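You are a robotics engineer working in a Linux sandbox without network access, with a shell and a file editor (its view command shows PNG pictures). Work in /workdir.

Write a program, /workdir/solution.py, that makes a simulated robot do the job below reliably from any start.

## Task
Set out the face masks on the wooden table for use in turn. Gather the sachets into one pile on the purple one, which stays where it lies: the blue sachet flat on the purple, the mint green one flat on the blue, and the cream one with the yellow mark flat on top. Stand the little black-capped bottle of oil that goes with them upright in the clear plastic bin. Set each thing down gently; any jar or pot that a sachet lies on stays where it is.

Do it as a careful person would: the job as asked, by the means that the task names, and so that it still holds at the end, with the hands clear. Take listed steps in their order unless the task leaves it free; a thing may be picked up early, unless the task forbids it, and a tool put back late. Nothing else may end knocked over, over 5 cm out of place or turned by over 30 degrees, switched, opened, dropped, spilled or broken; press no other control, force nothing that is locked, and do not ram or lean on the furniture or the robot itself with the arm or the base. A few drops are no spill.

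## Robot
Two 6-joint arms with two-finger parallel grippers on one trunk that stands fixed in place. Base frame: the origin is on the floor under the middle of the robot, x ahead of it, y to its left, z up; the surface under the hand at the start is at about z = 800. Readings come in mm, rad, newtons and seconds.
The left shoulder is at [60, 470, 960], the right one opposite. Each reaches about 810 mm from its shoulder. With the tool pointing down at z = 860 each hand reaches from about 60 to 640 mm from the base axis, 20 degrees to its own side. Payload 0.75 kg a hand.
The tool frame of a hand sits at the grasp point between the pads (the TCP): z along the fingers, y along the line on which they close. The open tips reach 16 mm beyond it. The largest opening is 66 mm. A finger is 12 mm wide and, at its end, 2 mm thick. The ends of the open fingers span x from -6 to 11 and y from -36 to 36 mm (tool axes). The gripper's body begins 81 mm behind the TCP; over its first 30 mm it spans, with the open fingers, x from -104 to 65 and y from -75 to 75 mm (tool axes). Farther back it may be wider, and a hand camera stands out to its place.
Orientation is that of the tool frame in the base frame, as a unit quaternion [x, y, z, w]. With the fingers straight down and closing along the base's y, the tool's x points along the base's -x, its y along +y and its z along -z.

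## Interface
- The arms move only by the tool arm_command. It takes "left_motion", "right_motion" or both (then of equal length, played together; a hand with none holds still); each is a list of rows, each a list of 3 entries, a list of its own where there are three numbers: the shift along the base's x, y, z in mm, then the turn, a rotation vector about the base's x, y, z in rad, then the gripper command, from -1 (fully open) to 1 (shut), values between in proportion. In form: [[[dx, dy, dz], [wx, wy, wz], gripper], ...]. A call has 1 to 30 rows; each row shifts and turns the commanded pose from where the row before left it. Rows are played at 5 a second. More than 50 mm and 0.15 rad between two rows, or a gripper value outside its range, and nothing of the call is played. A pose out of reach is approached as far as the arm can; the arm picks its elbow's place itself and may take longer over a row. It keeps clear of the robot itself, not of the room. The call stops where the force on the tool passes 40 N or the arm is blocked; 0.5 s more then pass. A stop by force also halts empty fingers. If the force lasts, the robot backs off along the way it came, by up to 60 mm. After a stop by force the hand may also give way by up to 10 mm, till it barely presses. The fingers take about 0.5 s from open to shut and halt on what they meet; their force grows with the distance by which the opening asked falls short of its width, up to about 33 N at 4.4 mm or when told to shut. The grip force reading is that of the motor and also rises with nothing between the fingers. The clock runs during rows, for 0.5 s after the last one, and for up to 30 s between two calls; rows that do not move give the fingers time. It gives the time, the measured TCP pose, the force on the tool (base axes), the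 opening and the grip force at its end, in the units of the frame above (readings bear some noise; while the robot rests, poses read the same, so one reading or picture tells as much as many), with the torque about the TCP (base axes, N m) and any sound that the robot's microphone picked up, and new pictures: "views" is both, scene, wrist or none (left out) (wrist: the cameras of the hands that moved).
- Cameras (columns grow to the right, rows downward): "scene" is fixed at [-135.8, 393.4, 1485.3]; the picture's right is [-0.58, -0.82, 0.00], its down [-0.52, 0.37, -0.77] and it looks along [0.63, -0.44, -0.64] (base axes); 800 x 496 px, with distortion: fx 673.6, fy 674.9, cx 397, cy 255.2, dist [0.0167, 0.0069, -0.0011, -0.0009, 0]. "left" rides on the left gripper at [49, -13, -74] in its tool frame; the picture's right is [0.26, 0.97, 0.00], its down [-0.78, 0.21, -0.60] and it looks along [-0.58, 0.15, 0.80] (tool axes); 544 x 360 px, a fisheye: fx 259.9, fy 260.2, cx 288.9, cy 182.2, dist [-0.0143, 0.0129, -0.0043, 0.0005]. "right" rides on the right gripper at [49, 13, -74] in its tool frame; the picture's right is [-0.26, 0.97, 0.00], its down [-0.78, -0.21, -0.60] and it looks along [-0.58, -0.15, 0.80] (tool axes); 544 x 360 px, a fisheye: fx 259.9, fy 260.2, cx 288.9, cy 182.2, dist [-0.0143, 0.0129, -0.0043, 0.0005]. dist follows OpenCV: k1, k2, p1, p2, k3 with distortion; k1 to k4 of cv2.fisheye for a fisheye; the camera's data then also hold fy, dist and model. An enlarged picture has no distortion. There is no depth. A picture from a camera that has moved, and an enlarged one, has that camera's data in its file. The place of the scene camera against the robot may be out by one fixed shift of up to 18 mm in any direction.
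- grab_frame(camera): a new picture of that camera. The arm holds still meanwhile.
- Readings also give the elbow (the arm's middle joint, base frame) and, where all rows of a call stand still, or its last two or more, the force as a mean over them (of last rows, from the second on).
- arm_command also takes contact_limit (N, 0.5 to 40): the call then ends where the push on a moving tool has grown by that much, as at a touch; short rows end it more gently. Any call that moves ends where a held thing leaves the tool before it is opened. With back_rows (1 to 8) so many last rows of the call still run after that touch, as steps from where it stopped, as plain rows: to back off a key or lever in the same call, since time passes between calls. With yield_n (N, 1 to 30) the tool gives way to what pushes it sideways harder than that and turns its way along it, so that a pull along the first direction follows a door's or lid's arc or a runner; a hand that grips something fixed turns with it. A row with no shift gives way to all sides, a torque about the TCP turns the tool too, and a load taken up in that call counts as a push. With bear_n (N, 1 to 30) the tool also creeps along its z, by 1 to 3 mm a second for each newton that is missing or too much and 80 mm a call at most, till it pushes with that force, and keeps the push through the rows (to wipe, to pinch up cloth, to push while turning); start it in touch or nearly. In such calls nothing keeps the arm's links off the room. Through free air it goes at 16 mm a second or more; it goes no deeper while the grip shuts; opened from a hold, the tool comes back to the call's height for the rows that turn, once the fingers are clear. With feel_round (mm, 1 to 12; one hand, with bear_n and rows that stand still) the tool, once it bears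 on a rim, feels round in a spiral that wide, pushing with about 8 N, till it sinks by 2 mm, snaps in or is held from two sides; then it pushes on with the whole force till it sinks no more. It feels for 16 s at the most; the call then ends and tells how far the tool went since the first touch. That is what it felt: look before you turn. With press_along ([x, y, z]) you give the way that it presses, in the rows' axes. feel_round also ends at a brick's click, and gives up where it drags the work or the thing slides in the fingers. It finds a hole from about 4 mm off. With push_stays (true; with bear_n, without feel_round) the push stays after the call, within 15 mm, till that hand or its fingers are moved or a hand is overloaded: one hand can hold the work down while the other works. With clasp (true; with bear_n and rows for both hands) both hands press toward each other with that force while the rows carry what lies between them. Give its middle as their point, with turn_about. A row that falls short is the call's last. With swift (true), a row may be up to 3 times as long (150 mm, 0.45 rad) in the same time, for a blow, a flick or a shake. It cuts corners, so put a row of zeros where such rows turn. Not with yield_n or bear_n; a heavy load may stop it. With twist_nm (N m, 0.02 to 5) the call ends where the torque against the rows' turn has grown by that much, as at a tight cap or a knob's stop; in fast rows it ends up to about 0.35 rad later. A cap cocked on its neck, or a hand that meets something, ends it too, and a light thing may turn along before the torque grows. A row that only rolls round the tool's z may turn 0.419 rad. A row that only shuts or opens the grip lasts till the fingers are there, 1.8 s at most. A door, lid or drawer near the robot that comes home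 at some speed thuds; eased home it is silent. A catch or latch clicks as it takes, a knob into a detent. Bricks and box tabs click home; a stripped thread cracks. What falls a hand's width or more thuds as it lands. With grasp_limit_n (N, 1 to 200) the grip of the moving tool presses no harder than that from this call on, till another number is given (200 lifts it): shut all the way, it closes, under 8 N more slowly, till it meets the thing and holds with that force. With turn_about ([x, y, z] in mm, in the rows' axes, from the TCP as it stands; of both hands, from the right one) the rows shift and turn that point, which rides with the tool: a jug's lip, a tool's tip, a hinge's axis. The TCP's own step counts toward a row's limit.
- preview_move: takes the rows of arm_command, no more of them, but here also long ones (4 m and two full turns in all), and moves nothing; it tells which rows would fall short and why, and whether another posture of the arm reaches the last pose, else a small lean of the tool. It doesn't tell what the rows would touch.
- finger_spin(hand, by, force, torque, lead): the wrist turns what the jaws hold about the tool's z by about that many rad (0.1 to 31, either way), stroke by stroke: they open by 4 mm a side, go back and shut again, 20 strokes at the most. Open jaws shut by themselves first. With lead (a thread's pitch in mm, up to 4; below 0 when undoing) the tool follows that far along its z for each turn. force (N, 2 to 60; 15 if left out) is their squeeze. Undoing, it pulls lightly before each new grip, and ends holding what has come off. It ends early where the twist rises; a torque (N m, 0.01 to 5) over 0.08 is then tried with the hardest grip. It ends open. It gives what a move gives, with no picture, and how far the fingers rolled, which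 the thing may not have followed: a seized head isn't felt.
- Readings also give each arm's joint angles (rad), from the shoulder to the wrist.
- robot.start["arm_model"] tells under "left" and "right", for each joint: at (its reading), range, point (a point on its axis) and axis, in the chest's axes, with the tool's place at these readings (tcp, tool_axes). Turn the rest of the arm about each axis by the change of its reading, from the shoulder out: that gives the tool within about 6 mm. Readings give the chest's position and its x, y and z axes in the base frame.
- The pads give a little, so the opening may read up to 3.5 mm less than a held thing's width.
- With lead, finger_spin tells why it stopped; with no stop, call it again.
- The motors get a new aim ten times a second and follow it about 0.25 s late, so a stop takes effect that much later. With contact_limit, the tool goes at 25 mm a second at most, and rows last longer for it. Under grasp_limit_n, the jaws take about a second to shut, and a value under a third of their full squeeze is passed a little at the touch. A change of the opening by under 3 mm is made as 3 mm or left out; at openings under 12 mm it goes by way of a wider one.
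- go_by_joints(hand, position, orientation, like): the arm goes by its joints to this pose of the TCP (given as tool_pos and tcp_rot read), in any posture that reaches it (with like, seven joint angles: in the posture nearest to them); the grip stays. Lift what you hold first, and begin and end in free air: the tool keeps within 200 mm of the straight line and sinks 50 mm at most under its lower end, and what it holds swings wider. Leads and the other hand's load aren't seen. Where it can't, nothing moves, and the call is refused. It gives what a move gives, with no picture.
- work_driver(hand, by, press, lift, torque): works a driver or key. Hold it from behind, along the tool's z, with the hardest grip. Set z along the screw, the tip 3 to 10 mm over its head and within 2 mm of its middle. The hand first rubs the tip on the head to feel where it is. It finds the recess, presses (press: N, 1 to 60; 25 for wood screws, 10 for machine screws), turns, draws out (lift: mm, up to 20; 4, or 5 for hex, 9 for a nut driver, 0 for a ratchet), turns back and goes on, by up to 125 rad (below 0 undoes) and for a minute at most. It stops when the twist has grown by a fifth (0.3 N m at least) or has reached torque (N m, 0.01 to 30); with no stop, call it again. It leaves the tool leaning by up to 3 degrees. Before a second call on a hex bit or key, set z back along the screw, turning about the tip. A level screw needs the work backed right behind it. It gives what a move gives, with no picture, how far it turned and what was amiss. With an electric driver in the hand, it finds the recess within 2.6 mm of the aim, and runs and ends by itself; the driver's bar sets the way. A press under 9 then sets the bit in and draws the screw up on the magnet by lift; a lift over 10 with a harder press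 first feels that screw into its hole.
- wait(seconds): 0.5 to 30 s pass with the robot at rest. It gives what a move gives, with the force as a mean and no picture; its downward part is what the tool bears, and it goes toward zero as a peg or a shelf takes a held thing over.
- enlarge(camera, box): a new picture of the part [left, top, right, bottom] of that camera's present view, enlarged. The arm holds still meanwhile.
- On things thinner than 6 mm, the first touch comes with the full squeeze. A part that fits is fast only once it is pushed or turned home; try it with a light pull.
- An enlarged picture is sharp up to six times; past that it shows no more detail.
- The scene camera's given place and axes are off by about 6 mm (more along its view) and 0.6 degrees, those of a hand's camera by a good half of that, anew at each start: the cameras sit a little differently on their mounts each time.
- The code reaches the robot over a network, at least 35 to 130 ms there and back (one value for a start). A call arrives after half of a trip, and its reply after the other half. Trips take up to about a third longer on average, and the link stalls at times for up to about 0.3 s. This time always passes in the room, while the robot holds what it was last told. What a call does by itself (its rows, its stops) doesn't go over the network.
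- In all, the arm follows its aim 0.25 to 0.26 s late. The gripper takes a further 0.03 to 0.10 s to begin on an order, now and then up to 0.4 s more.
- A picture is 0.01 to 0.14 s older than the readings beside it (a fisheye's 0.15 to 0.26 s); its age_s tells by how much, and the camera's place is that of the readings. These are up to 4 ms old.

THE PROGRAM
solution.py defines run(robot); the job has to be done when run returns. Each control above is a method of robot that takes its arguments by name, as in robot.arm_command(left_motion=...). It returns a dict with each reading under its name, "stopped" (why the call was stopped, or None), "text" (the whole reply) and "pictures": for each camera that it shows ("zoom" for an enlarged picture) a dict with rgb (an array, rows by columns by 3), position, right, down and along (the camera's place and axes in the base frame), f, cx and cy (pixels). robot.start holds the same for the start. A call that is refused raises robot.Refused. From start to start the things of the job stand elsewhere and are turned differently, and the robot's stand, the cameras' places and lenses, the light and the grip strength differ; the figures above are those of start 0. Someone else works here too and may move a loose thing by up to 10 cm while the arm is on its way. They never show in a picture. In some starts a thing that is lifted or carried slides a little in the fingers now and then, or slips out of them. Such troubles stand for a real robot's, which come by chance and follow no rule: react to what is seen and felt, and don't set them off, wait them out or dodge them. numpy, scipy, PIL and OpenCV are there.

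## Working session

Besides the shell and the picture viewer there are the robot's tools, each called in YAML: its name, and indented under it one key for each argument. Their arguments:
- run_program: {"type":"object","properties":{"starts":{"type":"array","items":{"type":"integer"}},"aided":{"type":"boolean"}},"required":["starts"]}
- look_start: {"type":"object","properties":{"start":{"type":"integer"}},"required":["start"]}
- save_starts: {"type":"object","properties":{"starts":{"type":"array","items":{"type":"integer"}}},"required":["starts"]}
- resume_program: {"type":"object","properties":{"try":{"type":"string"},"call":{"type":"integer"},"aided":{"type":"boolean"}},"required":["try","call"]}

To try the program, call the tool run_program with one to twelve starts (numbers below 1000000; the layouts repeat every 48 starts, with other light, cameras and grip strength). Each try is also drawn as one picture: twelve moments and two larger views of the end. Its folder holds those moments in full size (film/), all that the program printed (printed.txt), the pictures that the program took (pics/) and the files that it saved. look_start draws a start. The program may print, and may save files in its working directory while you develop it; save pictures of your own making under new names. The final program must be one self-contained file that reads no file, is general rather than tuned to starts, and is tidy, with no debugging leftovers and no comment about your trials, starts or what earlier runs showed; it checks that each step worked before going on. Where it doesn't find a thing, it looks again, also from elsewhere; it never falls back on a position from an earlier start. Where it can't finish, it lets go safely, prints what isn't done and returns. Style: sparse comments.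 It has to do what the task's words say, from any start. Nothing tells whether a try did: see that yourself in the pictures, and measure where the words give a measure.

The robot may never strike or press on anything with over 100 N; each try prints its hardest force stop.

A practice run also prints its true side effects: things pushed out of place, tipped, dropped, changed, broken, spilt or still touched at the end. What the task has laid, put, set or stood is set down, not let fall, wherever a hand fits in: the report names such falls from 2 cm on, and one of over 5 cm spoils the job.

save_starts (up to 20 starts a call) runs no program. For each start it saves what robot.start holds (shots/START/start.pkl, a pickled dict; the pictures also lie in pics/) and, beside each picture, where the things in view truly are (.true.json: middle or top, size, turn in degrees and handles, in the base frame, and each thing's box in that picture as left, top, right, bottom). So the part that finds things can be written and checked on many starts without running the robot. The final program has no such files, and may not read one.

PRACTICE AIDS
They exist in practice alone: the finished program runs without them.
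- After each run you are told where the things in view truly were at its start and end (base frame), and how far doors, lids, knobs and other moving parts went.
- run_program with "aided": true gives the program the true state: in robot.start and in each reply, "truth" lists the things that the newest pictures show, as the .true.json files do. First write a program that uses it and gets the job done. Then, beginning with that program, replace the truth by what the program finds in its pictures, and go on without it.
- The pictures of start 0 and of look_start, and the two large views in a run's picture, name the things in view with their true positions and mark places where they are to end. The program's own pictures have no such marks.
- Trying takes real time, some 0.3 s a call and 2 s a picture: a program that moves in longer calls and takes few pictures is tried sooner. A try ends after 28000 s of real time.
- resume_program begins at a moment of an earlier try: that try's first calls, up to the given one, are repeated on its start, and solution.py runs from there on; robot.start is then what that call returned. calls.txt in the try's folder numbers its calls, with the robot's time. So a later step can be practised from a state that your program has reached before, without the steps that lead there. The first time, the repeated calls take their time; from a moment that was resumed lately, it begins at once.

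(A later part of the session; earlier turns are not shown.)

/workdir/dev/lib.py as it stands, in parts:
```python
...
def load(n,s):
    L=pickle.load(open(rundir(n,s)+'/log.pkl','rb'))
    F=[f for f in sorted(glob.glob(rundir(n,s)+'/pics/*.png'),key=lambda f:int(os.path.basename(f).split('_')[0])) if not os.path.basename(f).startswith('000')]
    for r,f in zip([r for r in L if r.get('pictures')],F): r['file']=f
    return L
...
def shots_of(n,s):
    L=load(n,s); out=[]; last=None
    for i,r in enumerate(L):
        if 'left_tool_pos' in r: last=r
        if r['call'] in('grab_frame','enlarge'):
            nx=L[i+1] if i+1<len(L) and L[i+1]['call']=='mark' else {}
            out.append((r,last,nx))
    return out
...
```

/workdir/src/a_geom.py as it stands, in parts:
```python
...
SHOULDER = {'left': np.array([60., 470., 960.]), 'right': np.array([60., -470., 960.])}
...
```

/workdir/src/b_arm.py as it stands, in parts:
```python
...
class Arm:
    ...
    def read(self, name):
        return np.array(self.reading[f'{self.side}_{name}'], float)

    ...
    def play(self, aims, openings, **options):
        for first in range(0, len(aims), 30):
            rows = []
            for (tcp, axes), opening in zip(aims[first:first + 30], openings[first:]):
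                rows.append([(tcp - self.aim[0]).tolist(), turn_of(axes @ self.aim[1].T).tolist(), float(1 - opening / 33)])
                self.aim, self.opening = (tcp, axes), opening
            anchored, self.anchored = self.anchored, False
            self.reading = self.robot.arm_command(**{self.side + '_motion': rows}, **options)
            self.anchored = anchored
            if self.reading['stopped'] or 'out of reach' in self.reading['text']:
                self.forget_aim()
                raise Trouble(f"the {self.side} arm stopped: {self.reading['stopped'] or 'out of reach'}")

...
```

run_program:
  starts: [2,10,14,22,29,43]

```text
start 2: the program ran to its end; ended at 316 s after 172 calls; force stops 0; side effects: none; picture: runs/022_start2/film.png
truly, at the start (base frame, mm): oil dropper bottle middle [400.0, 64.0, 840.0], turned -90.0 degrees; face mask sachet middle [370.0, -76.0, 897.0], turned -90.0 degrees; face mask sachet middle [552.0, 138.0, 802.0], turned 91.0 degrees; face mask sachet middle [580.0, 274.0, 855.0], turned -90.0 degrees; face mask sachet middle [380.0, 204.0, 855.0], turned -90.0 degrees; cotton bud pot middle [370.0, -76.0, 847.0], turned -90.0 degrees; lid middle [400.0, 64.0, 874.0], turned -90.0 degrees; clay mask jar middle [380.0, 204.0, 825.0], turned -90.0 degrees; clear organiser bin middle [530.0, -126.0, 837.0], turned 0.0 degrees
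truly, at the end (base frame, mm): oil dropper bottle middle [534.0, -124.0, 843.0], turned -137.0 degrees; clear organiser bin top [530.0, -126.0, 803.0], turned 0.0 degrees; face mask sachet middle [557.0, 135.0, 807.0]; face mask sachet middle [552.0, 138.0, 802.0], turned 91.0 degrees; face mask sachet middle [546.0, 136.0, 811.0]; face mask sachet middle [539.0, 137.0, 815.0]; lid middle [380.0, 201.0, 848.0], turned -90.0 degrees
views 5
bl lu f102 p20 >-39 p57/57 s0 (21 -7 t8) (6 1 t-2) 
mi lu f90 p20 >-89 p57/57 s0 (4 -8 t-11) 
cr lu f90 p20 >-89 p57/57 s0 (-1 -12 t-12) (-2 -10 t-12) 
bottle r p72 w30.9 w30.7 dz-0 Done: the sachets are piled and the bottle stands in the bin.

start 10: the program ran to its end; ended at 456 s after 233 calls; force stops 0; side effects: none; picture: runs/022_start10/film.png
truly, at the start (base frame, mm): oil dropper bottle middle [450.0, 149.0, 840.0], turned -90.0 degrees; clear organiser bin top [581.0, -108.0, 803.0], turned -8.0 degrees; face mask sachet middle [420.0, 9.0, 897.0], turned -90.0 degrees; face mask sachet middle [610.0, 174.0, 802.0], turned -140.0 degrees; face mask sachet middle [630.0, 359.0, 855.0], turned -90.0 degrees; face mask sachet middle [430.0, 289.0, 855.0], turned -90.0 degrees; clay mask jar middle [430.0, 289.0, 825.0], turned -90.0 degrees; cotton bud pot middle [420.0, 9.0, 847.0], turned -90.0 degrees; lid middle [450.0, 149.0, 874.0], turned -90.0 degrees; clear organiser bin middle [581.0, -108.0, 837.0], turned -8.0 degrees
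truly, at the end (base frame, mm): oil dropper bottle middle [576.0, -131.0, 843.0], turned -81.0 degrees; clear organiser bin top [581.0, -108.0, 803.0], turned -8.0 degrees; face mask sachet middle [605.0, 159.0, 807.0]; face mask sachet middle [610.0, 174.0, 802.0], turned -140.0 degrees; face mask sachet middle [628.0, 170.0, 811.0]; face mask sachet middle [609.0, 171.0, 815.0]; lid middle [430.0, 287.0, 848.0], turned -90.0 degrees; clay mask jar middle [430.0, 287.0, 825.0], turned -90.0 degrees; dial middle [0.0, -720.0, 868.0], turned to 0.0 degrees (shut 0.0, open 355.0); kitchen timer middle [0.0, -720.0, 837.0], turned -170.0 degrees
truly, parts that move: dial turns from 0 (shut) to 355 (open) degrees: 0 at the start, 0 to 0 on the way, 0 at the end
views 5
bl ld f0 p20 >-51 p57/57 s0 (-2 12 t10) (-1 1 t6) 
mi lu f144 p20 >-71 p38/40 s0 (-5 27 t28) (-2 26 t26) (7 12 t23) 
cr lu f90 p20 >-61 p38/40 s0 (-8 -15 t-14) (-6 -9 t-13) 
bottle l p60 w30.2 w30.2 dz37 Setback: it found no way there; nothing moved
@193 
bottle r p72 w30.7 w30.7 dz-3 Done: the sachets are piled and the bottle stands in the bin.

start 14: the program ran to its end; ended at 350 s after 188 calls; force stops 0; side effects: none; picture: runs/022_start14/film.png
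truly, at the start (base frame, mm): oil dropper bottle middle [400.0, 82.0, 840.0], turned -90.0 degrees; clear organiser bin top [516.0, -106.0, 803.0], turned -14.0 degrees; face mask sachet middle [370.0, -58.0, 897.0], turned -90.0 degrees; face mask sachet middle [556.0, 114.0, 802.0], turned 30.0 degrees; face mask sachet middle [580.0, 292.0, 855.0], turned -90.0 degrees; face mask sachet middle [380.0, 222.0, 855.0], turned -90.0 degrees; cotton bud pot middle [370.0, -58.0, 847.0], turned -90.0 degrees; lid middle [400.0, 82.0, 874.0], turned -90.0 degrees; clear organiser bin middle [516.0, -106.0, 837.0], turned -14.0 degrees; clay mask jar middle [380.0, 222.0, 825.0], turned -90.0 degrees
truly, at the end (base frame, mm): oil dropper bottle middle [518.0, -109.0, 843.0], turned -80.0 degrees; clear organiser bin top [516.0, -106.0, 803.0], turned -14.0 degrees; face mask sachet middle [550.0, 84.0, 806.0]; face mask sachet middle [540.0, 103.0, 803.0]; face mask sachet middle [578.0, 108.0, 810.0]; face mask sachet middle [566.0, 109.0, 814.0]; lid middle [380.0, 221.0, 848.0], turned -90.0 degrees; clay mask jar middle [380.0, 221.0, 825.0], turned -90.0 degrees
views 6
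bl ld f0 p20 >-61 p57/57 s0 (21 1 t1) 
mi lu f90 p20 >-71 p47/48 s0 <mi?89>(-4 37 t38) (4 11 t38) (3 14 t38) 
cr lu f90 p20 >-11 p57/57 s0 (-2 -2 t1) 
bottle r p60 w29.4 w29.1 dz4 Done: the sachets are piled and the bottle stands in the bin.

start 22: the program ran to its end; ended at 358 s after 181 calls; force stops 0; side effects: none; picture: runs/022_start22/film.png
truly, at the start (base frame, mm): oil dropper bottle middle [336.0, -10.0, 840.0], turned -90.0 degrees; clear organiser bin top [517.0, -173.0, 803.0], turned 11.0 degrees; face mask sachet middle [306.0, -150.0, 897.0], turned -90.0 degrees; face mask sachet middle [575.0, 52.0, 802.0], turned -58.0 degrees; face mask sachet middle [516.0, 200.0, 855.0], turned -90.0 degrees; face mask sachet middle [316.0, 130.0, 855.0], turned -90.0 degrees; lid middle [336.0, -10.0, 874.0], turned -90.0 degrees; cotton bud pot middle [306.0, -150.0, 847.0], turned -90.0 degrees; clay mask jar middle [316.0, 130.0, 825.0], turned -90.0 degrees; face cream jar middle [516.0, 200.0, 825.0], turned -90.0 degrees; clear organiser bin middle [517.0, -173.0, 837.0], turned 11.0 degrees
truly, at the end (base frame, mm): oil dropper bottle middle [519.0, -176.0, 843.0], turned -117.0 degrees; clear organiser bin top [517.0, -173.0, 803.0], turned 11.0 degrees; face mask sachet middle [582.0, 65.0, 807.0]; face mask sachet middle [575.0, 52.0, 802.0], turned -58.0 degrees; face mask sachet middle [574.0, 48.0, 811.0]; face mask sachet middle [316.0, 130.0, 855.0], turned -90.0 degrees; dial middle [-50.0, -720.0, 868.0], turned to 0.0 degrees (shut 0.0, open 355.0)
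truly, parts that move: dial turns from 0 (shut) to 355 (open) degrees: 0 at the start, 0 to 0 on the way, 0 at the end
views 7
bl ld f144 p20 >+2 p38/40 s0 (2 17 t-4) (7 10 t4) 
mi lu f90 p20 >-58 p57/57 s20 (8 -12 t-9) (8 -11 t-8) (8 -9 t-7) 
cr lu f90 p20 <cr?127>Setback: the cream sachet is not where it was
@127 
cr lu f90 p20 <cr?133>Setback: the cream sachet is not where it was
@133 
cr lu f90 p20 <cr?139>Setback: the cream sachet is not where it was
@139 
cr lu f90 p20 <cr?145>Setback: the cream sachet is not where it was
@145 
bottle r p85 w31.0 w31.0 dz-4 Not done: the cream sachet is not on the pile

start 29: the program ran to its end; ended at 317 s after 176 calls; force stops 0; side effects: none; picture: runs/022_start29/film.png
truly, at the start (base frame, mm): oil dropper bottle middle [450.0, 49.0, 840.0], turned -90.0 degrees; clear organiser bin top [556.0, -184.0, 803.0], turned 178.0 degrees; face mask sachet middle [420.0, -91.0, 897.0], turned -90.0 degrees; face mask sachet middle [618.0, 62.0, 802.0], turned 44.0 degrees; face mask sachet middle [630.0, 259.0, 855.0], turned -90.0 degrees; face mask sachet middle [430.0, 189.0, 855.0], turned -90.0 degrees; cotton bud pot middle [420.0, -91.0, 847.0], turned -90.0 degrees; lid middle [450.0, 49.0, 874.0], turned -90.0 degrees; clay mask jar middle [430.0, 189.0, 825.0], turned -90.0 degrees; clear organiser bin middle [556.0, -184.0, 837.0], turned 178.0 degrees; face cream jar middle [630.0, 259.0, 825.0], turned -90.0 degrees
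truly, at the end (base frame, mm): oil dropper bottle middle [563.0, -182.0, 843.0], turned -135.0 degrees; clear organiser bin top [556.0, -184.0, 803.0], turned 178.0 degrees; face mask sachet middle [638.0, 43.0, 807.0]; face mask sachet middle [618.0, 62.0, 802.0], turned 44.0 degrees; face mask sachet middle [614.0, 45.0, 810.0]; face mask sachet middle [609.0, 54.0, 814.0]; dial middle [0.0, -720.0, 868.0], turned to 0.0 degrees (shut 0.0, open 355.0); kitchen timer middle [0.0, -720.0, 837.0], turned -170.0 degrees
truly, parts that move: dial turns from 0 (shut) to 355 (open) degrees: 0 at the start, 0 to 0 on the way, 0 at the end
views 5
bl ru f78 p20 >+34 p38/40 s45 (1 -24 t-24) 
mi lu f90 p24 >-66 p38/40 s0 (0 -21 t-17) (1 -14 t-21) (1 -14 t-21) 
cr lu f90 p20 >-66 p38/40 s0 (-4 -7 t-6) 
bottle r p60 w30.0 w30.0 dz25 Done: the sachets are piled and the bottle stands in the bin.

start 43: the program ran to its end; ended at 304 s after 155 calls; force stops 0; side effects: mask cucumber was dropped, not set down; face mask sachet was let fall 18 cm into its place; picture: runs/022_start43/film.png
truly, at the start (base frame, mm): oil dropper bottle middle [450.0, 121.0, 840.0], turned -90.0 degrees; clear organiser bin top [592.0, -66.0, 803.0], turned -177.0 degrees; face mask sachet middle [420.0, -19.0, 897.0], turned -90.0 degrees; face mask sachet middle [646.0, 169.0, 802.0], turned -170.0 degrees; face mask sachet middle [630.0, 331.0, 855.0], turned -90.0 degrees; face mask sachet middle [430.0, 261.0, 855.0], turned -90.0 degrees; cotton bud pot middle [420.0, -19.0, 847.0], turned -90.0 degrees; lid middle [450.0, 121.0, 874.0], turned -90.0 degrees; clay mask jar middle [430.0, 261.0, 825.0], turned -90.0 degrees; clear organiser bin middle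 [592.0, -66.0, 837.0], turned -177.0 degrees; face cream jar middle [630.0, 331.0, 825.0], turned -90.0 degrees
truly, at the end (base frame, mm): oil dropper bottle middle [601.0, -84.0, 843.0], turned -98.0 degrees; clear organiser bin top [592.0, -66.0, 803.0], turned -177.0 degrees; face mask sachet middle [652.0, 164.0, 806.0]; face mask sachet middle [646.0, 169.0, 803.0]; face mask sachet middle [596.0, 126.0, 808.0]; face mask sachet middle [430.0, 261.0, 855.0], turned -90.0 degrees; clay mask jar middle [430.0, 261.0, 825.0], turned -90.0 degrees; dial middle [0.0, -770.0, 868.0], turned to 0.0 degrees (shut 0.0, open 355.0)
truly, parts that move: dial turns from 0 (shut) to 355 (open) degrees: 0 at the start, 0 to 0 on the way, 0 at the end
views 5
bl lu f102 p20 >+0 p47/48 s0 (5 -4 t6) 
mi lu f102 p20 >+0 p47/48 s0 Setback: the left hand has lost what it held
@68 Setback: there is no way to take the sachet to the pile
@71 Setback: there is no way to take the sachet to the pile
@71 Setback: there is no way to take the sachet to the pile
@71 
bottle l p85 w30.4 w30.4 dz-2 
bottle r p60 w30.2 w30.2 dz59 Setback: the bottle found no footing
@126 Setback: it found no way there; nothing moved
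@127 w30.2 dz2 Not done: the mint sachet is not on the pile; the cream sachet is not on the pile
```

```bash
cd /workdir; cat > dev/calls.py <<'E'
exec(open('/workdir/dev/lib.py').read())
n,s,a,b=map(int,sys.argv[1:5]); sd=sys.argv[5]
for r in load(n,s):
    if a<=r['n']<=b and sd+'_tool_pos' in r:
        M=r['kw'].get(sd+'_motion',[]); R=Rotation.from_quat(r[sd+'_tcp_rot']).as_matrix()
        print(r['n'],r['call'][:4],len(M),'t%.1f'%r['time'],np.round(r[sd+'_tool_pos']),'p%d'%np.degrees(np.arcsin(-R[2,2])),'F',np.round(r[sd+'_ft_force']),'w',r[sd+'_width'],r[sd+'_finger_force'],np.round(np.sum([x[0] for x in M],0)) if M else '',(r['stopped'] or '')[:70],*[l[:90] for l in r['text'].split('\n') if 'sound' in l or 'hear' in l])
E
python dev/calls.py 22 43 58 69 left; echo; python dev/calls.py 22 43 119 134 right; echo; python dev/calls.py 22 10 184 196 left; echo;  python dev/calls.py 22 29 160 172 right
```

```text
59 arm_ 6 t114.5 [621. 412. 875.] p17 F [-18.  -3.   5.] w 45.6 0.0 [  4.  -6. -58.] 
60 wait 0 t115.6 [621. 411. 875.] p17 F [-17.  -3.   5.] w 45.6 0.1  
62 arm_ 4 t117.5 [629. 380. 878.] p17 F [-18.  -2.   6.] w 45.6 0.0 [  8. -31.   4.] 
63 arm_ 1 t118.3 [628. 380. 875.] p17 F [8. 2. 2.] w 45.6 0.1 [-3. -1. -3.] 
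64 arm_ 5 t119.8 [626. 386. 888.] p18 F [ 16.   4. -10.] w 14.0 0.0 [-1.  7. 33.] 
65 arm_ 4 t121.5 [625. 386. 889.] p18 F [10.  2. -1.] w 0.8 21.6 [0. 0. 0.] 
66 wait 0 t122.5 [625. 386. 889.] p18 F [10.  2. -1.] w 0.8 21.5  
67 arm_ 19 t126.9 [ 572.  358. 1050.] p67 F [ 0.  0. -8.] w 0.8 21.5 [-60. -29. 163.] 
68 arm_ 24 t132.4 [ 629.  184. 1043.] p50 F [-21.  15.  -8.] w 0.4 20.7 [  61. -174.  -28.] 
69 arm_ 27 t138.4 [ 532.  368. 1136.] p76 F [18. -4.  6.] w 64.0 0.0 [-105.  187.  103.] 

119 wait 0 t238.8 [359.  42. 834.] p60 F [1. 4. 5.] w 30.2 24.9  
120 arm_ 18 t243.0 [352.  29. 992.] p60 F [ 1.  4. -8.] w 30.2 24.6 [ -8. -17. 184.] 
121 arm_ 15 t246.7 [ 566. -112.  996.] p60 F [-21. -17.  -7.] w 30.2 24.2 [ 215. -140.  -20.] 
122 wait 0 t247.8 [ 567. -112.  996.] p60 F [-15. -13.  -4.] w 30.2 24.5  
124 arm_ 14 t252.7 [594. -91. 903.] p60 F [3. 3. 6.] w 30.2 24.4 [ 28.  22. -99.] 
125 arm_ 19 t253.8 [593. -92. 898.] p61 F [-6. -4. -3.] w 30.2 25.4 [ -1.   3. -73.] stopped in row 1 (right hand): the force on the tool changed by as muc
126 arm_ 11 t255.1 [592. -92. 896.] p61 F [-15. -12.  -4.] w 30.2 25.3 [  0.   0. -40.] stopped in row 3 (right hand): the force on the tool changed by as muc
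127 arm_ 11 t257.6 [593. -92. 993.] p60 F [-12. -10.  -2.] w 30.2 24.7 [  0.   0. 108.] 
128 arm_ 5 t259.4 [ 563. -107.  981.] p59 F [24. 19.  2.] w 30.2 24.8 [-32. -15.  12.] 
129 wait 0 t260.5 [ 563. -107.  982.] p59 F [15. 12. -1.] w 30.2 24.4  
131 arm_ 6 t262.5 [502. -39. 972.] p59 F [-16. -20.  -6.] w 30.2 24.7 [-59.  70. -32.] 
132 wait 0 t263.6 [502. -39. 972.] p59 F [-15. -19.  -6.] w 30.2 25.1  
134 arm_ 9 t266.2 [ 550. -191.  962.] p58 F [17. 13. -1.] w 30.2 24.3 [  49. -156.    5.] 

184 arm_ 18 t358.2 [454. 153. 994.] p59 F [-2.  1. -9.] w 30.2 32.9 [ -5.   4. 179.] 
185 arm_ 27 t364.4 [355. -21. 986.] p64 F [-11.  30.  -8.] w 30.2 32.3 [ -99. -177.  -26.] 
186 wait 0 t365.5 [355. -22. 986.] p64 F [-10.  27.  -8.] w 30.2 33.0  
188 arm_ 14 t369.1 [363. -42. 891.] p63 F [ 4. -7.  5.] w 30.2 32.4 [  8. -18. -99.] 
189 arm_ 18 t371.5 [362. -40. 865.] p64 F [-8. 21. -4.] w 30.2 32.8 [  1.   1. -73.] stopped in row 8 (left hand): the force on the tool changed by as much
190 arm_ 11 t373.0 [363. -41. 864.] p64 F [  7. -15.   1.] w 30.2 33.0 [  0.   0. -40.] stopped in row 4 (left hand): the force on the tool changed by as much
191 arm_ 1 t374.3 [362. -39. 864.] p64 F [-3.  5. -1.] w 32.3 0.0 [0. 0. 0.] 
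192 arm_ 6 t376.2 [362. -39. 864.] p64 F [-3.  6. -2.] w 58.2 0.0 [0. 0. 0.] 
193 arm_ 17 t380.2 [ 362.  -41. 1000.] p64 F [-10.  25.  -7.] w 58.2 0.0 [  0.   0. 130.] 
194 arm_ 15 t384.0 [495.  18. 988.] p52 F [ 19. -19.   3.] w 64.3 0.2 [131.  62.   7.] 
195 wait 0 t385.1 [495.  19. 987.] p52 F [ 14. -15.  -1.] w 64.3 0.0  

160 arm_ 4 t281.7 [453.  45. 832.] p60 F [17. 20.  0.] w 30.7 32.6 [0. 0. 0.] 
161 wait 0 t282.8 [453.  45. 832.] p60 F [16. 20.  0.] w 30.7 32.9  
162 arm_ 18 t286.9 [442.  34. 989.] p60 F [ -2.  -3. -10.] w 30.0 33.0 [-15. -18. 165.] 
163 arm_ 15 t290.9 [ 560. -186.  994.] p61 F [-11.  -8.  -3.] w 30.0 32.7 [ 122. -220.  -27.] 
164 wait 0 t291.9 [ 560. -186.  994.] p61 F [-14. -10.  -4.] w 30.0 32.6  
166 arm_ 13 t296.6 [ 560. -187.  900.] p61 F [5. 2. 6.] w 30.0 32.5 [  -2.   -0. -100.] 
167 arm_ 19 t300.1 [ 564. -186.  860.] p60 F [-1. -1. -1.] w 30.0 32.7 [ -0.   1. -73.] stopped in row 15 (right hand): the force on the tool changed by as mu
168 arm_ 10 t301.5 [ 565. -186.  860.] p59 F [-5. -5. -1.] w 30.0 32.7 [  0.   0. -37.] stopped in row 5 (right hand): the force on the tool changed by as muc
169 arm_ 1 t303.7 [ 564. -186.  860.] p59 F [ 0.  1. -0.] w 32.1 0.0 [0. 0. 0.] 
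170 arm_ 6 t305.6 [ 565. -186.  860.] p59 F [ 0.  0. -0.] w 58.2 0.1 [0. 0. 0.] 
171 arm_ 17 t309.6 [ 564. -184.  970.] p61 F [ -3.  -1. -10.] w 58.2 0.0 [  0.   0. 130.] 
172 go_b 0 t310.4 [ 563. -185.  978.] p62 F [-15. -11.  -6.] w 58.2 0.0  
```

```bash
cd /workdir; cat dev/seepics.py; python - <<'E'
exec(open('/workdir/dev/lib.py').read())
for s in(14,22): print([(r['n'],nx.get('kw',{}).get('watch','')[:2]) for r,l,nx in shots_of(22,s)])
E
```

```text
exec(open('/workdir/dev/lib.py').read())
def shot_at(n,s,L,i):
    r=L[i]; last=[q for q in L[:i] if 'left_tool_pos' in q][-1]; side=list(r['pictures'])[0]
    sh=Shot(pic(n,s,r),FakeArm(side,last)); mk=[q for q in L[i:i+3] if q['call']=='mark' and q['tag']=='look']
    w=World()
    if mk: w.mean=mk[0]['mean'].copy(); w.known=set(mk[0]['known']); w.spread=mk[0]['spread'].copy(); sh.slack=mk[0]['slack']
    sh.calibrate(w[side]); return sh,w
def drawn_on(sh,w,label=''):
    im=sh.camera['rgb'].astype(float); im=np.clip(im*115/im[im.sum(2)>20].mean(),0,255).astype(np.uint8).copy()
    for k,p in w.sachets.items():
        for u in sh.pixels(placed(p,EDGE)): cv2.circle(im,tuple(int(round(v)) for v in np.clip(u,-99,999)),1,{'purple':(255,0,255),'blue':(0,0,255),'mint':(0,255,0),'cream':(255,128,0)}[k],-1)
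    cv2.putText(im,label,(5,20),0,.7,(255,255,0),2); return im
if __name__=='__main__':
    n,s=int(sys.argv[1]),int(sys.argv[2]); L=load(n,s); want=[int(a) for a in sys.argv[3:]]
    I=[i for i,r in enumerate(L) if r.get('file') and list(r['pictures'])[0] in SHOULDER]; print([L[i]['n'] for i in I])
    show([drawn_on(*shot_at(n,s,L,i),str(L[i]['n'])) for i in I if L[i]['n'] in want],'a',cols=3,scale=.9)
[(6, ''), (9, ''), (12, ''), (16, ''), (19, ''), (23, ''), (29, 'bl'), (32, 'bl'), (35, 'bl'), (44, 'pu'), (49, 'pu'), (58, 'bl'), (61, 'mi'), (64, 'mi'), (67, 'mi'), (76, 'bl'), (81, 'bl'), (89, 'mi'), (92, ''), (95, 'mi'), (98, 'mi'), (104, 'mi'), (107, 'mi'), (111, 'mi'), (116, 'mi'), (119, 'cr'), (122, 'cr'), (127, 'cr'), (135, 'mi'), (139, 'mi'), (148, 'cr'), (152, ''), (155, ''), (158, ''), (161, ''), (164, ''), (168, ''), (178, ''), (187, '')]
[(6, ''), (9, ''), (12, ''), (16, ''), (19, ''), (22, ''), (26, ''), (32, 'bl'), (35, 'bl'), (38, 'bl'), (46, 'pu'), (50, 'pu'), (58, 'bl'), (61, 'bl'), (65, 'bl'), (70, 'bl'), (73, 'mi'), (76, 'mi'), (79, 'mi'), (87, 'bl'), (92, 'bl'), (99, 'mi'), (102, 'mi'), (106, 'mi'), (111, 'mi'), (114, 'mi'), (119, 'mi'), (124, 'mi'), (127, 'cr'), (130, ''), (133, 'cr'), (136, ''), (139, 'cr'), (142, ''), (145, 'cr'), (149, ''), (152, ''), (155, ''), (158, ''), (161, ''), (164, ''), (172, ''), (180, '')]
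```

```bash
cd /workdir; python dev/seepics.py 22 22 124 127 130 >/dev/null; cp view/a.png /tmp/b.png; python dev/seepics.py 22 14 58 81 92 98 104 116 >/dev/null; python -c "
import cv2,numpy as np
cv2.imwrite('view/a.png',np.vstack([cv2.imread('view/a.png'),cv2.imread('/tmp/b.png')]))"
```

```text
(no output)
```

View /workdir/view/a.png

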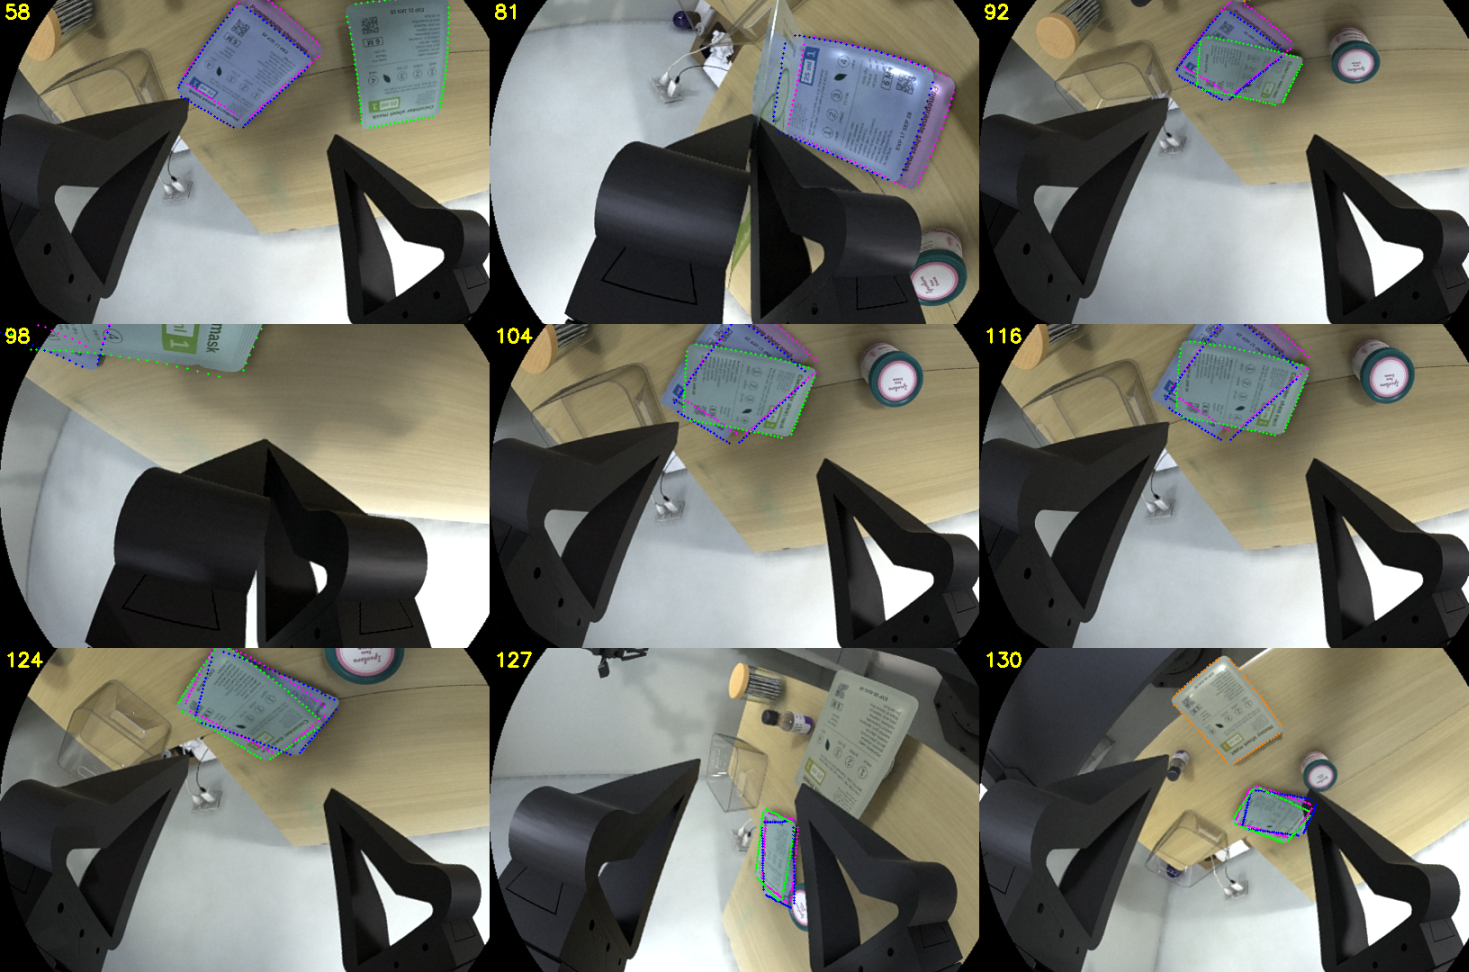

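```bash
cd /workdir; python - <<'E'
exec(open('/workdir/dev/lib.py').read())
mins=[]; msgs=set(); empt=[]
for d in sorted(os.listdir('runs')):
    if int(d[:3])<15 or not os.path.exists('runs/'+d+'/log.pkl'): continue
    L=pickle.load(open('runs/'+d+'/log.pkl','rb')); cur={}
    for r in L:
        if r.get('stopped'): msgs.add(r['stopped'][r['stopped'].find(':'):][:120])
        for sd in SHOULDER:
            M=r.get('kw',{}).get(sd+'_motion') if r['call']=='arm_command' else None
            if M:
                if M[-1][2]>.999 and r[sd+'_width']<6: cur.setdefault(sd,[]).append(r[sd+'_width'])
                elif sd in cur:
                    c=cur.pop(sd); (mins if len(c)>3 and c[0]>0 else empt).append((c[0],min(c)))
print(sorted(mins,key=lambda m:m[1])[:25],len(mins)); print(set(empt)); print(msgs)
E
python dev/calls.py 22 14 93 103 left
```

```text
[(1.5, 0.0), (0.1, 0.1), (0.2, 0.2), (0.8, 0.2), (1.1, 0.2), (0.2, 0.2), (0.9, 0.2), (0.9, 0.2), (0.2, 0.2), (0.8, 0.2), (0.8, 0.3), (0.3, 0.3), (0.6, 0.3), (0.3, 0.3), (0.4, 0.4), (0.4, 0.4), (0.8, 0.4), (0.9, 0.4), (0.9, 0.4), (0.6, 0.4), (0.8, 0.4), (0.8, 0.4), (0.4, 0.4), (0.8, 0.4), (0.8, 0.6)] 55
{(0.8, 0.4), (0.0, 0.0)}
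{": the force on the tool changed by as much as was asked; the commanded pose now lies on the row's line, as far along as "}
93 arm_ 9 t170.8 [662. 197. 970.] p54 F [-21.   8.  -4.] w 0.0 26.1 [224. -15. -94.] 
94 wait 0 t171.9 [663. 197. 970.] p54 F [-21.   9.  -3.] w 0.0 25.5  
96 arm_ 12 t175.4 [686. 191. 857.] p54 F [-23.   9.   2.] w 0.0 25.7 [  23.   -8. -114.] 
97 wait 0 t176.5 [687. 191. 857.] p54 F [-11.   4.   2.] w 0.0 25.0  
99 arm_ 30 t183.5 [651. 173. 811.] p54 F [ 23. -10.  -6.] w 0.0 25.3 [-35. -22. -24.] 
100 arm_ 1 t184.4 [648. 172. 811.] p54 F [ 23. -10.  -6.] w 0.0 25.5 [-2. -1. -0.] 
101 arm_ 24 t189.8 [663. 197. 973.] p54 F [-0. -1. -7.] w 0.0 26.0 [ 11.  33. 167.] 
102 arm_ 9 t192.2 [ 516.  160. 1020.] p79 F [ 1. -0. -8.] w 65.9 0.1 [-150.  -38.   38.] 
103 wait 0 t193.3 [ 516.  160. 1020.] p79 F [ 1. -0. -6.] w 65.9 0.1  
```

```bash
cd /workdir; ls; ls src dev; wc src/*; cat src/a_geom.py src/b_arm.py
```

```text
__pycache__
dev
pics
runs
shots
solution.py
src
start0
tools
view
dev:
aid.py
arc.py
arc2.py
arm.py
base.py
calls.py
e1.py
e2.py
e3.py
e4.py
e5.py
e6.py
hook.py
l1.py
l2.py
lagdata.py
ld.py
lib.py
mk.sh
only_bottle.py
plans.py
rel.py
seepics.py
spy.py
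spy_arc.py
src_015
src_019
tb.py
tp2.py
tplan.py
tsurvey.py
vis.py
x1.py
x2.py

src:
a_geom.py
b_arm.py
c_vision.py
c_world.py
c_x_search.py
d_plan.py
e_job.py
  127   588  4096 src/a_geom.py
  167   872  8012 src/b_arm.py
  194  1323 10854 src/c_vision.py
   80   379  3585 src/c_world.py
   85   474  3872 src/c_x_search.py
  367  2453 18275 src/d_plan.py
  392  1778 17895 src/e_job.py
 1412  7867 66589 total
"""Piles the face mask sachets on the purple one and stands the oil bottle in the clear bin."""
from collections import namedtuple
from contextlib import suppress
from itertools import product

import cv2
import numpy as np
from scipy.spatial.transform import Rotation

# Sizes of the things, in mm. A thing's place is [x, y, z, yaw of its long side].
TABLE = 800.
SACHET = np.array([79., 57.5, 2.5])
STAND_HEIGHTS = (0., 53., 95.)
STAND_RADIUS = 37.
BOTTLE_RADIUS, BOTTLE_HEIGHT = 16., 83.
CAP_RADIUS, CAP_HEIGHT = 12., 18.
BIN, BIN_FLOOR = np.array([103., 73., 37.5]), 3.
ORDER = ('purple', 'blue', 'mint', 'cream')

UP = np.array([0., 0., 1.])
DEG = np.pi / 180


class Trouble(Exception):
    """A step did not go as planned."""


def turn(vector):
    return Rotation.from_rotvec(vector).as_matrix()


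def turn_of(matrix):
    return Rotation.from_matrix(matrix).as_rotvec()


def about(axis, angle):
    i, j = (axis + 1) % 3, (axis + 2) % 3
    matrix = np.zeros(np.shape(angle) + (3, 3))
    matrix[..., axis, axis] = 1
    matrix[..., i, i] = matrix[..., j, j] = np.cos(angle)
    matrix[..., j, i] = np.sin(angle)
    matrix[..., i, j] = -np.sin(angle)
    return matrix


def level(angle):
    return np.array([np.cos(angle), np.sin(angle), 0.])


def wrap(angle, period=2 * np.pi):
    return (angle + period / 2) % period - period / 2


def norm(vector):
    return np.linalg.norm(vector, axis=-1)


def placed(place, points):
    return points @ about(2, place[3]).T + place[:3]


# ---------------------------------------------------------------- kinematics

UPPER_ARM, ELBOW_SKEW, FOREARM, HAND, TIP = 305.85, .1959, 300., 199.8, 15.
LOW = np.array([-3.054, -1.815, .035, -3.054, 0., -3.054])
HIGH = np.array([3.054, 1.2217, 2.75, 3.054, 2.199, 3.054])
SHOULDER = {'left': np.array([60., 470., 960.]), 'right': np.array([60., -470., 960.])}
SENSE = {'left': np.array([-1., 1, 1, -1, 1, -1]), 'right': np.ones(6)}
OUTWARD = {'left': 1, 'right': -1}


def links(side, joints):
    q = (joints * SENSE[side]).T
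    waist = about(2, q[0])
    elbow = SHOULDER[side] + UPPER_ARM * (waist @ about(1, q[1] + ELBOW_SKEW))[..., 2]
    forearm = waist @ about(1, q[1] + q[2])
    return elbow, elbow + FOREARM * forearm[..., 2], forearm @ about(2, q[3]) @ about(1, q[4]) @ about(2, q[5])


def forward(side, joints):
    _, wrist, axes = links(side, joints)
    return wrist + HAND * axes[..., 2], axes


def inverse(side, tcp, axes):
    """Joint angles for tool poses, and the wrist's distance from the shoulder."""
    wrist = tcp - HAND * axes[..., 2] - SHOULDER[side]
    x, y, z = wrist.T
    span = norm(wrist)
    bend = np.arccos(np.clip((span ** 2 - UPPER_ARM ** 2 - FOREARM ** 2) / (2 * UPPER_ARM * FOREARM), -1, 1))
    raised = np.arctan2(np.hypot(x, y), z) - np.arctan2(FOREARM * np.sin(bend), UPPER_ARM + FOREARM * np.cos(bend))
    waist = np.arctan2(y, x)
    m = np.swapaxes(about(2, waist) @ about(1, raised + bend), -1, -2) @ axes
    q = [waist, raised - ELBOW_SKEW, bend + ELBOW_SKEW, np.arctan2(m[..., 1, 2], m[..., 0, 2]),
         np.arccos(np.clip(m[..., 2, 2], -1, 1)), np.arctan2(m[..., 2, 1], -m[..., 2, 0])]
    return np.stack(q, -1) * SENSE[side], span


# A waypoint is [x, y, z of the fingertips' middle, heading, pitch below level, opening].
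# A hold tells which hand is meant and how it is rolled about its fingers.
Hold = namedtuple('Hold', 'side roll')


def waypoint(tip, heading, pitch, opening):
    return np.array([*tip, heading, pitch, opening], float)


def shifted(point, shift):
    return point + np.r_[shift, 0, 0, 0]


def closed(way):
    return way * [1, 1, 1, 1, 1, 0]


def poses(hold, way):
    axes = about(2, way[..., 3]) @ about(1, np.pi / 2 + way[..., 4]) @ about(2, hold.roll)
    return way[..., :3] - TIP * axes[..., 2], axes


def refine(way, step, swing):
    way = np.asarray(way)
    points = [way[:1]]
    for a, b in zip(way, way[1:]):
        count = int(max(norm(b[:3] - a[:3]) / step, np.abs(b[3:5] - a[3:5]).max() / swing)) + 1
        points.append(np.linspace(a, b, count + 1)[1:])
    return np.concatenate(points)


# ---------------------------------------------------------------- moving an arm

class Arm:
    """One arm. Its joints truly stand `offsets` beyond their readings, and the hand a further `slack` away."""

    def __init__(self, robot, side):
        self.robot, self.side, self.reading = robot, side, robot.start
        self.offsets, self.slack, self.opening, self.empty_force = np.zeros(6), np.zeros(3), 66., np.inf
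        self.forget_aim()

    def forget_aim(self):
        self.aim, self.trend, self.bias, self.anchored = self.read_pose(), np.zeros(6), np.zeros(6), False

    def anchor(self):
        """Rows count from the commanded pose, which only a move by the joints makes known exactly."""
        tcp, axes = self.read_pose()
        self.aim, self.anchored = (tcp + 20 * UP, axes), True
        self.reading = self.robot.go_by_joints(hand=self.side, position=self.aim[0].tolist(), like=self.read('joint angles').tolist(),
                                               orientation=Rotation.from_matrix(axes).as_quat().tolist())

    def read(self, name):
        return np.array(self.reading[f'{self.side}_{name}'], float)

    def read_pose(self):
        return self.read('tool_pos'), Rotation.from_quat(self.read('tcp_rot')).as_matrix()

    def true_pose(self):
        tcp, axes = forward(self.side, self.joints + self.offsets)
        return tcp + self.slack, axes

    def point(self, hold):
        """The waypoint at which the hand is."""
        tcp, axes = self.true_pose()
        _, across, along = (axes @ about(2, -hold.roll)).T
        heading = np.arctan2(-across[0], across[1])
        return waypoint(tcp + TIP * along, heading, np.arctan2(-along[2], along @ level(heading)), self.opening)

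    @property
    def joints(self):
        return np.delete(self.read('joint angles'), 2)

    def lag(self, q):
        """How far friction and weight leave each joint from its command, given the way it last moved."""
        elbow, wrist, axes = links(self.side, q)
        weight = (wrist + 80 * axes[:, 2] - [SHOULDER[self.side], elbow]) @ level(q[0] * SENSE[self.side][0])
        rising = np.array([-3.3, .022 * weight[0] - 6, 0, -4, -4, -4])
        falling = np.array([2.5, .09 * weight[0], .036 * weight[1] + 5, 2.5, 2.5, 2.5])
        return (rising * (1 + self.trend) + falling * (1 - self.trend)) / 2000 + self.bias

    def play(self, aims, openings, **options):
        for first in range(0, len(aims), 30):
            rows = []
            for (tcp, axes), opening in zip(aims[first:first + 30], openings[first:]):
                rows.append([(tcp - self.aim[0]).tolist(), turn_of(axes @ self.aim[1].T).tolist(), float(1 - opening / 33)])
                self.aim, self.opening = (tcp, axes), opening
            anchored, self.anchored = self.anchored, False
            self.reading = self.robot.arm_command(**{self.side + '_motion': rows}, **options)
            self.anchored = anchored
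            if self.reading['stopped'] or 'out of reach' in self.reading['text']:
                self.forget_aim()
                raise Trouble(f"the {self.side} arm stopped: {self.reading['stopped'] or 'out of reach'}")

    def follow(self, path, openings, **options):
        aims, widths, before, (tcp, axes) = [], [], self.joints, self.aim
        for q, opening in zip(path, openings):
            self.trend, before = np.clip(self.trend + (q - before) / .002, -1, 1), q
            goal, goal_axes = forward(self.side, q - self.lag(q))
            swing = turn_of(goal_axes @ axes.T)
            count = int(max(norm(goal - tcp) / 48, norm(swing) / .145)) + 1
            aims += [(tcp + (goal - tcp) * t, turn(swing * t) @ axes) for t in np.arange(1, count + 1) / count]
            widths += [opening] * count
            tcp, axes = goal, goal_axes
        self.play(aims, widths, **options)

    def settle(self, q):
        goal, goal_axes = forward(self.side, q)
        for _ in range(2):
            tcp, axes = forward(self.side, self.joints)
            if norm(tcp - goal) < 1.8 and norm(turn_of(axes @ goal_axes.T)) < .02:
                break
            miss = np.clip(self.joints - q, -.015, .015)
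            self.bias += .7 * miss * (np.abs(self.trend) > .9)
            self.follow([q], [self.opening])

    def solve(self, hold, way):
        tcp, axes = poses(hold, way)
        joints, span = inverse(self.side, tcp - self.slack, axes)
        joints = joints - self.offsets
        joints[..., 2] = np.maximum(joints[..., 2], ELBOW_SKEW + .12)
        if span.max() > 606 or (joints < LOW).any() or (joints > HIGH).any():
            raise Trouble(f'the {self.side} arm cannot take up a planned pose')
        return joints

    def go(self, hold, way, step=12., exact=False, **options):
        """Goes along waypoints, the first being about where the hand is."""
        way = refine(way, step, step / 200)
        counts = np.abs(np.diff(self.solve(hold, way), axis=0)).max(1) // .12 + 1
        way = np.concatenate([way[:1]] + [np.linspace(a, b, int(n) + 1)[1:] for a, b, n in zip(way, way[1:], counts)])
        path = self.solve(hold, way)
        if np.abs(np.diff(np.r_[[self.joints], path], axis=0)).max() > .6:
            raise Trouble(f'the {self.side} wrist would have to flip')
        self.follow(path[1:], way[1:, 5], **options)
        if exact:
            self.settle(path[-1])

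    def swing(self, goal, opening, solids):
        """Goes by the joints, with the shoulder raised on the way as far as is needed to clear things."""
        if not self.anchored:
            self.anchor()
        count = int(np.abs(goal - self.joints).max() / .09) + 3
        straight, arch = np.linspace(self.joints, goal, count), np.sin(np.linspace(0, np.pi, count)) ** .6
        paths = [straight - np.outer(arch, [0, lift, 0, 0, 0, 0]) for lift in (.4, 0, .12, .25)]
        costs = [room_cost(self.side, path + self.offsets, np.full(count, 66.), solids, 45) for path in paths]
        path = paths[np.argmin(np.add(costs, [.3, 0, .1, .2]))]
        self.bias[:], self.slack[:] = 0, 0
        self.follow(path[1:], np.linspace(self.opening, opening, count)[1:])

    def shift(self, vector, step, **options):
        """Moves straight on from the last command, whatever the arm's lag."""
        (tcp, axes), count = self.aim, int(norm(vector) / step) + 1
        self.play([(tcp + vector * t, axes) for t in np.arange(1, count + 1) / count], [self.opening] * count, **options)

    def grip(self, opening, rows=4, **options):
        self.play([self.aim] * rows, np.linspace(self.opening, opening, rows + 1)[1:], **options)

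    def learn_empty_grip(self):
        if np.isinf(self.empty_force):
            opening = self.opening
            self.grip(0)
            self.pause(1)
            self.empty_force = self.read('finger_force')
            self.grip(opening)

    def holds(self):
        return self.opening == 0 and (self.read('width') > .5 or self.read('finger_force') > self.empty_force + 3)

    def lower(self, hold, point):
        """Goes down to a waypoint, or till what is held meets something twice over; tells the height left."""
        def height():
            return self.point(hold)[2] - point[2]

        with suppress(Trouble):
            self.go(hold, closed(np.array([self.point(hold), shifted(point, -7 * UP)])), 4, contact_limit=8)
        for _ in range(6):
            before = height()
            if before < 5:
                break
            try:
                self.shift(-min(before + 12, 40) * UP, 4, contact_limit=8)
            except Trouble:
                if before - height() < 3:
                    break
        return height()

    def release(self):
        self.grip(self.read('width') + 2, 1)
        self.grip(58, 6)
        self.shift(130 * UP, 8)

    def pause(self, seconds=.5):
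        self.reading = self.robot.wait(seconds=seconds)

    def shoot(self):
        self.pause()
        return Shot(self.robot.grab_frame(camera=self.side)['pictures'][self.side], self)
```

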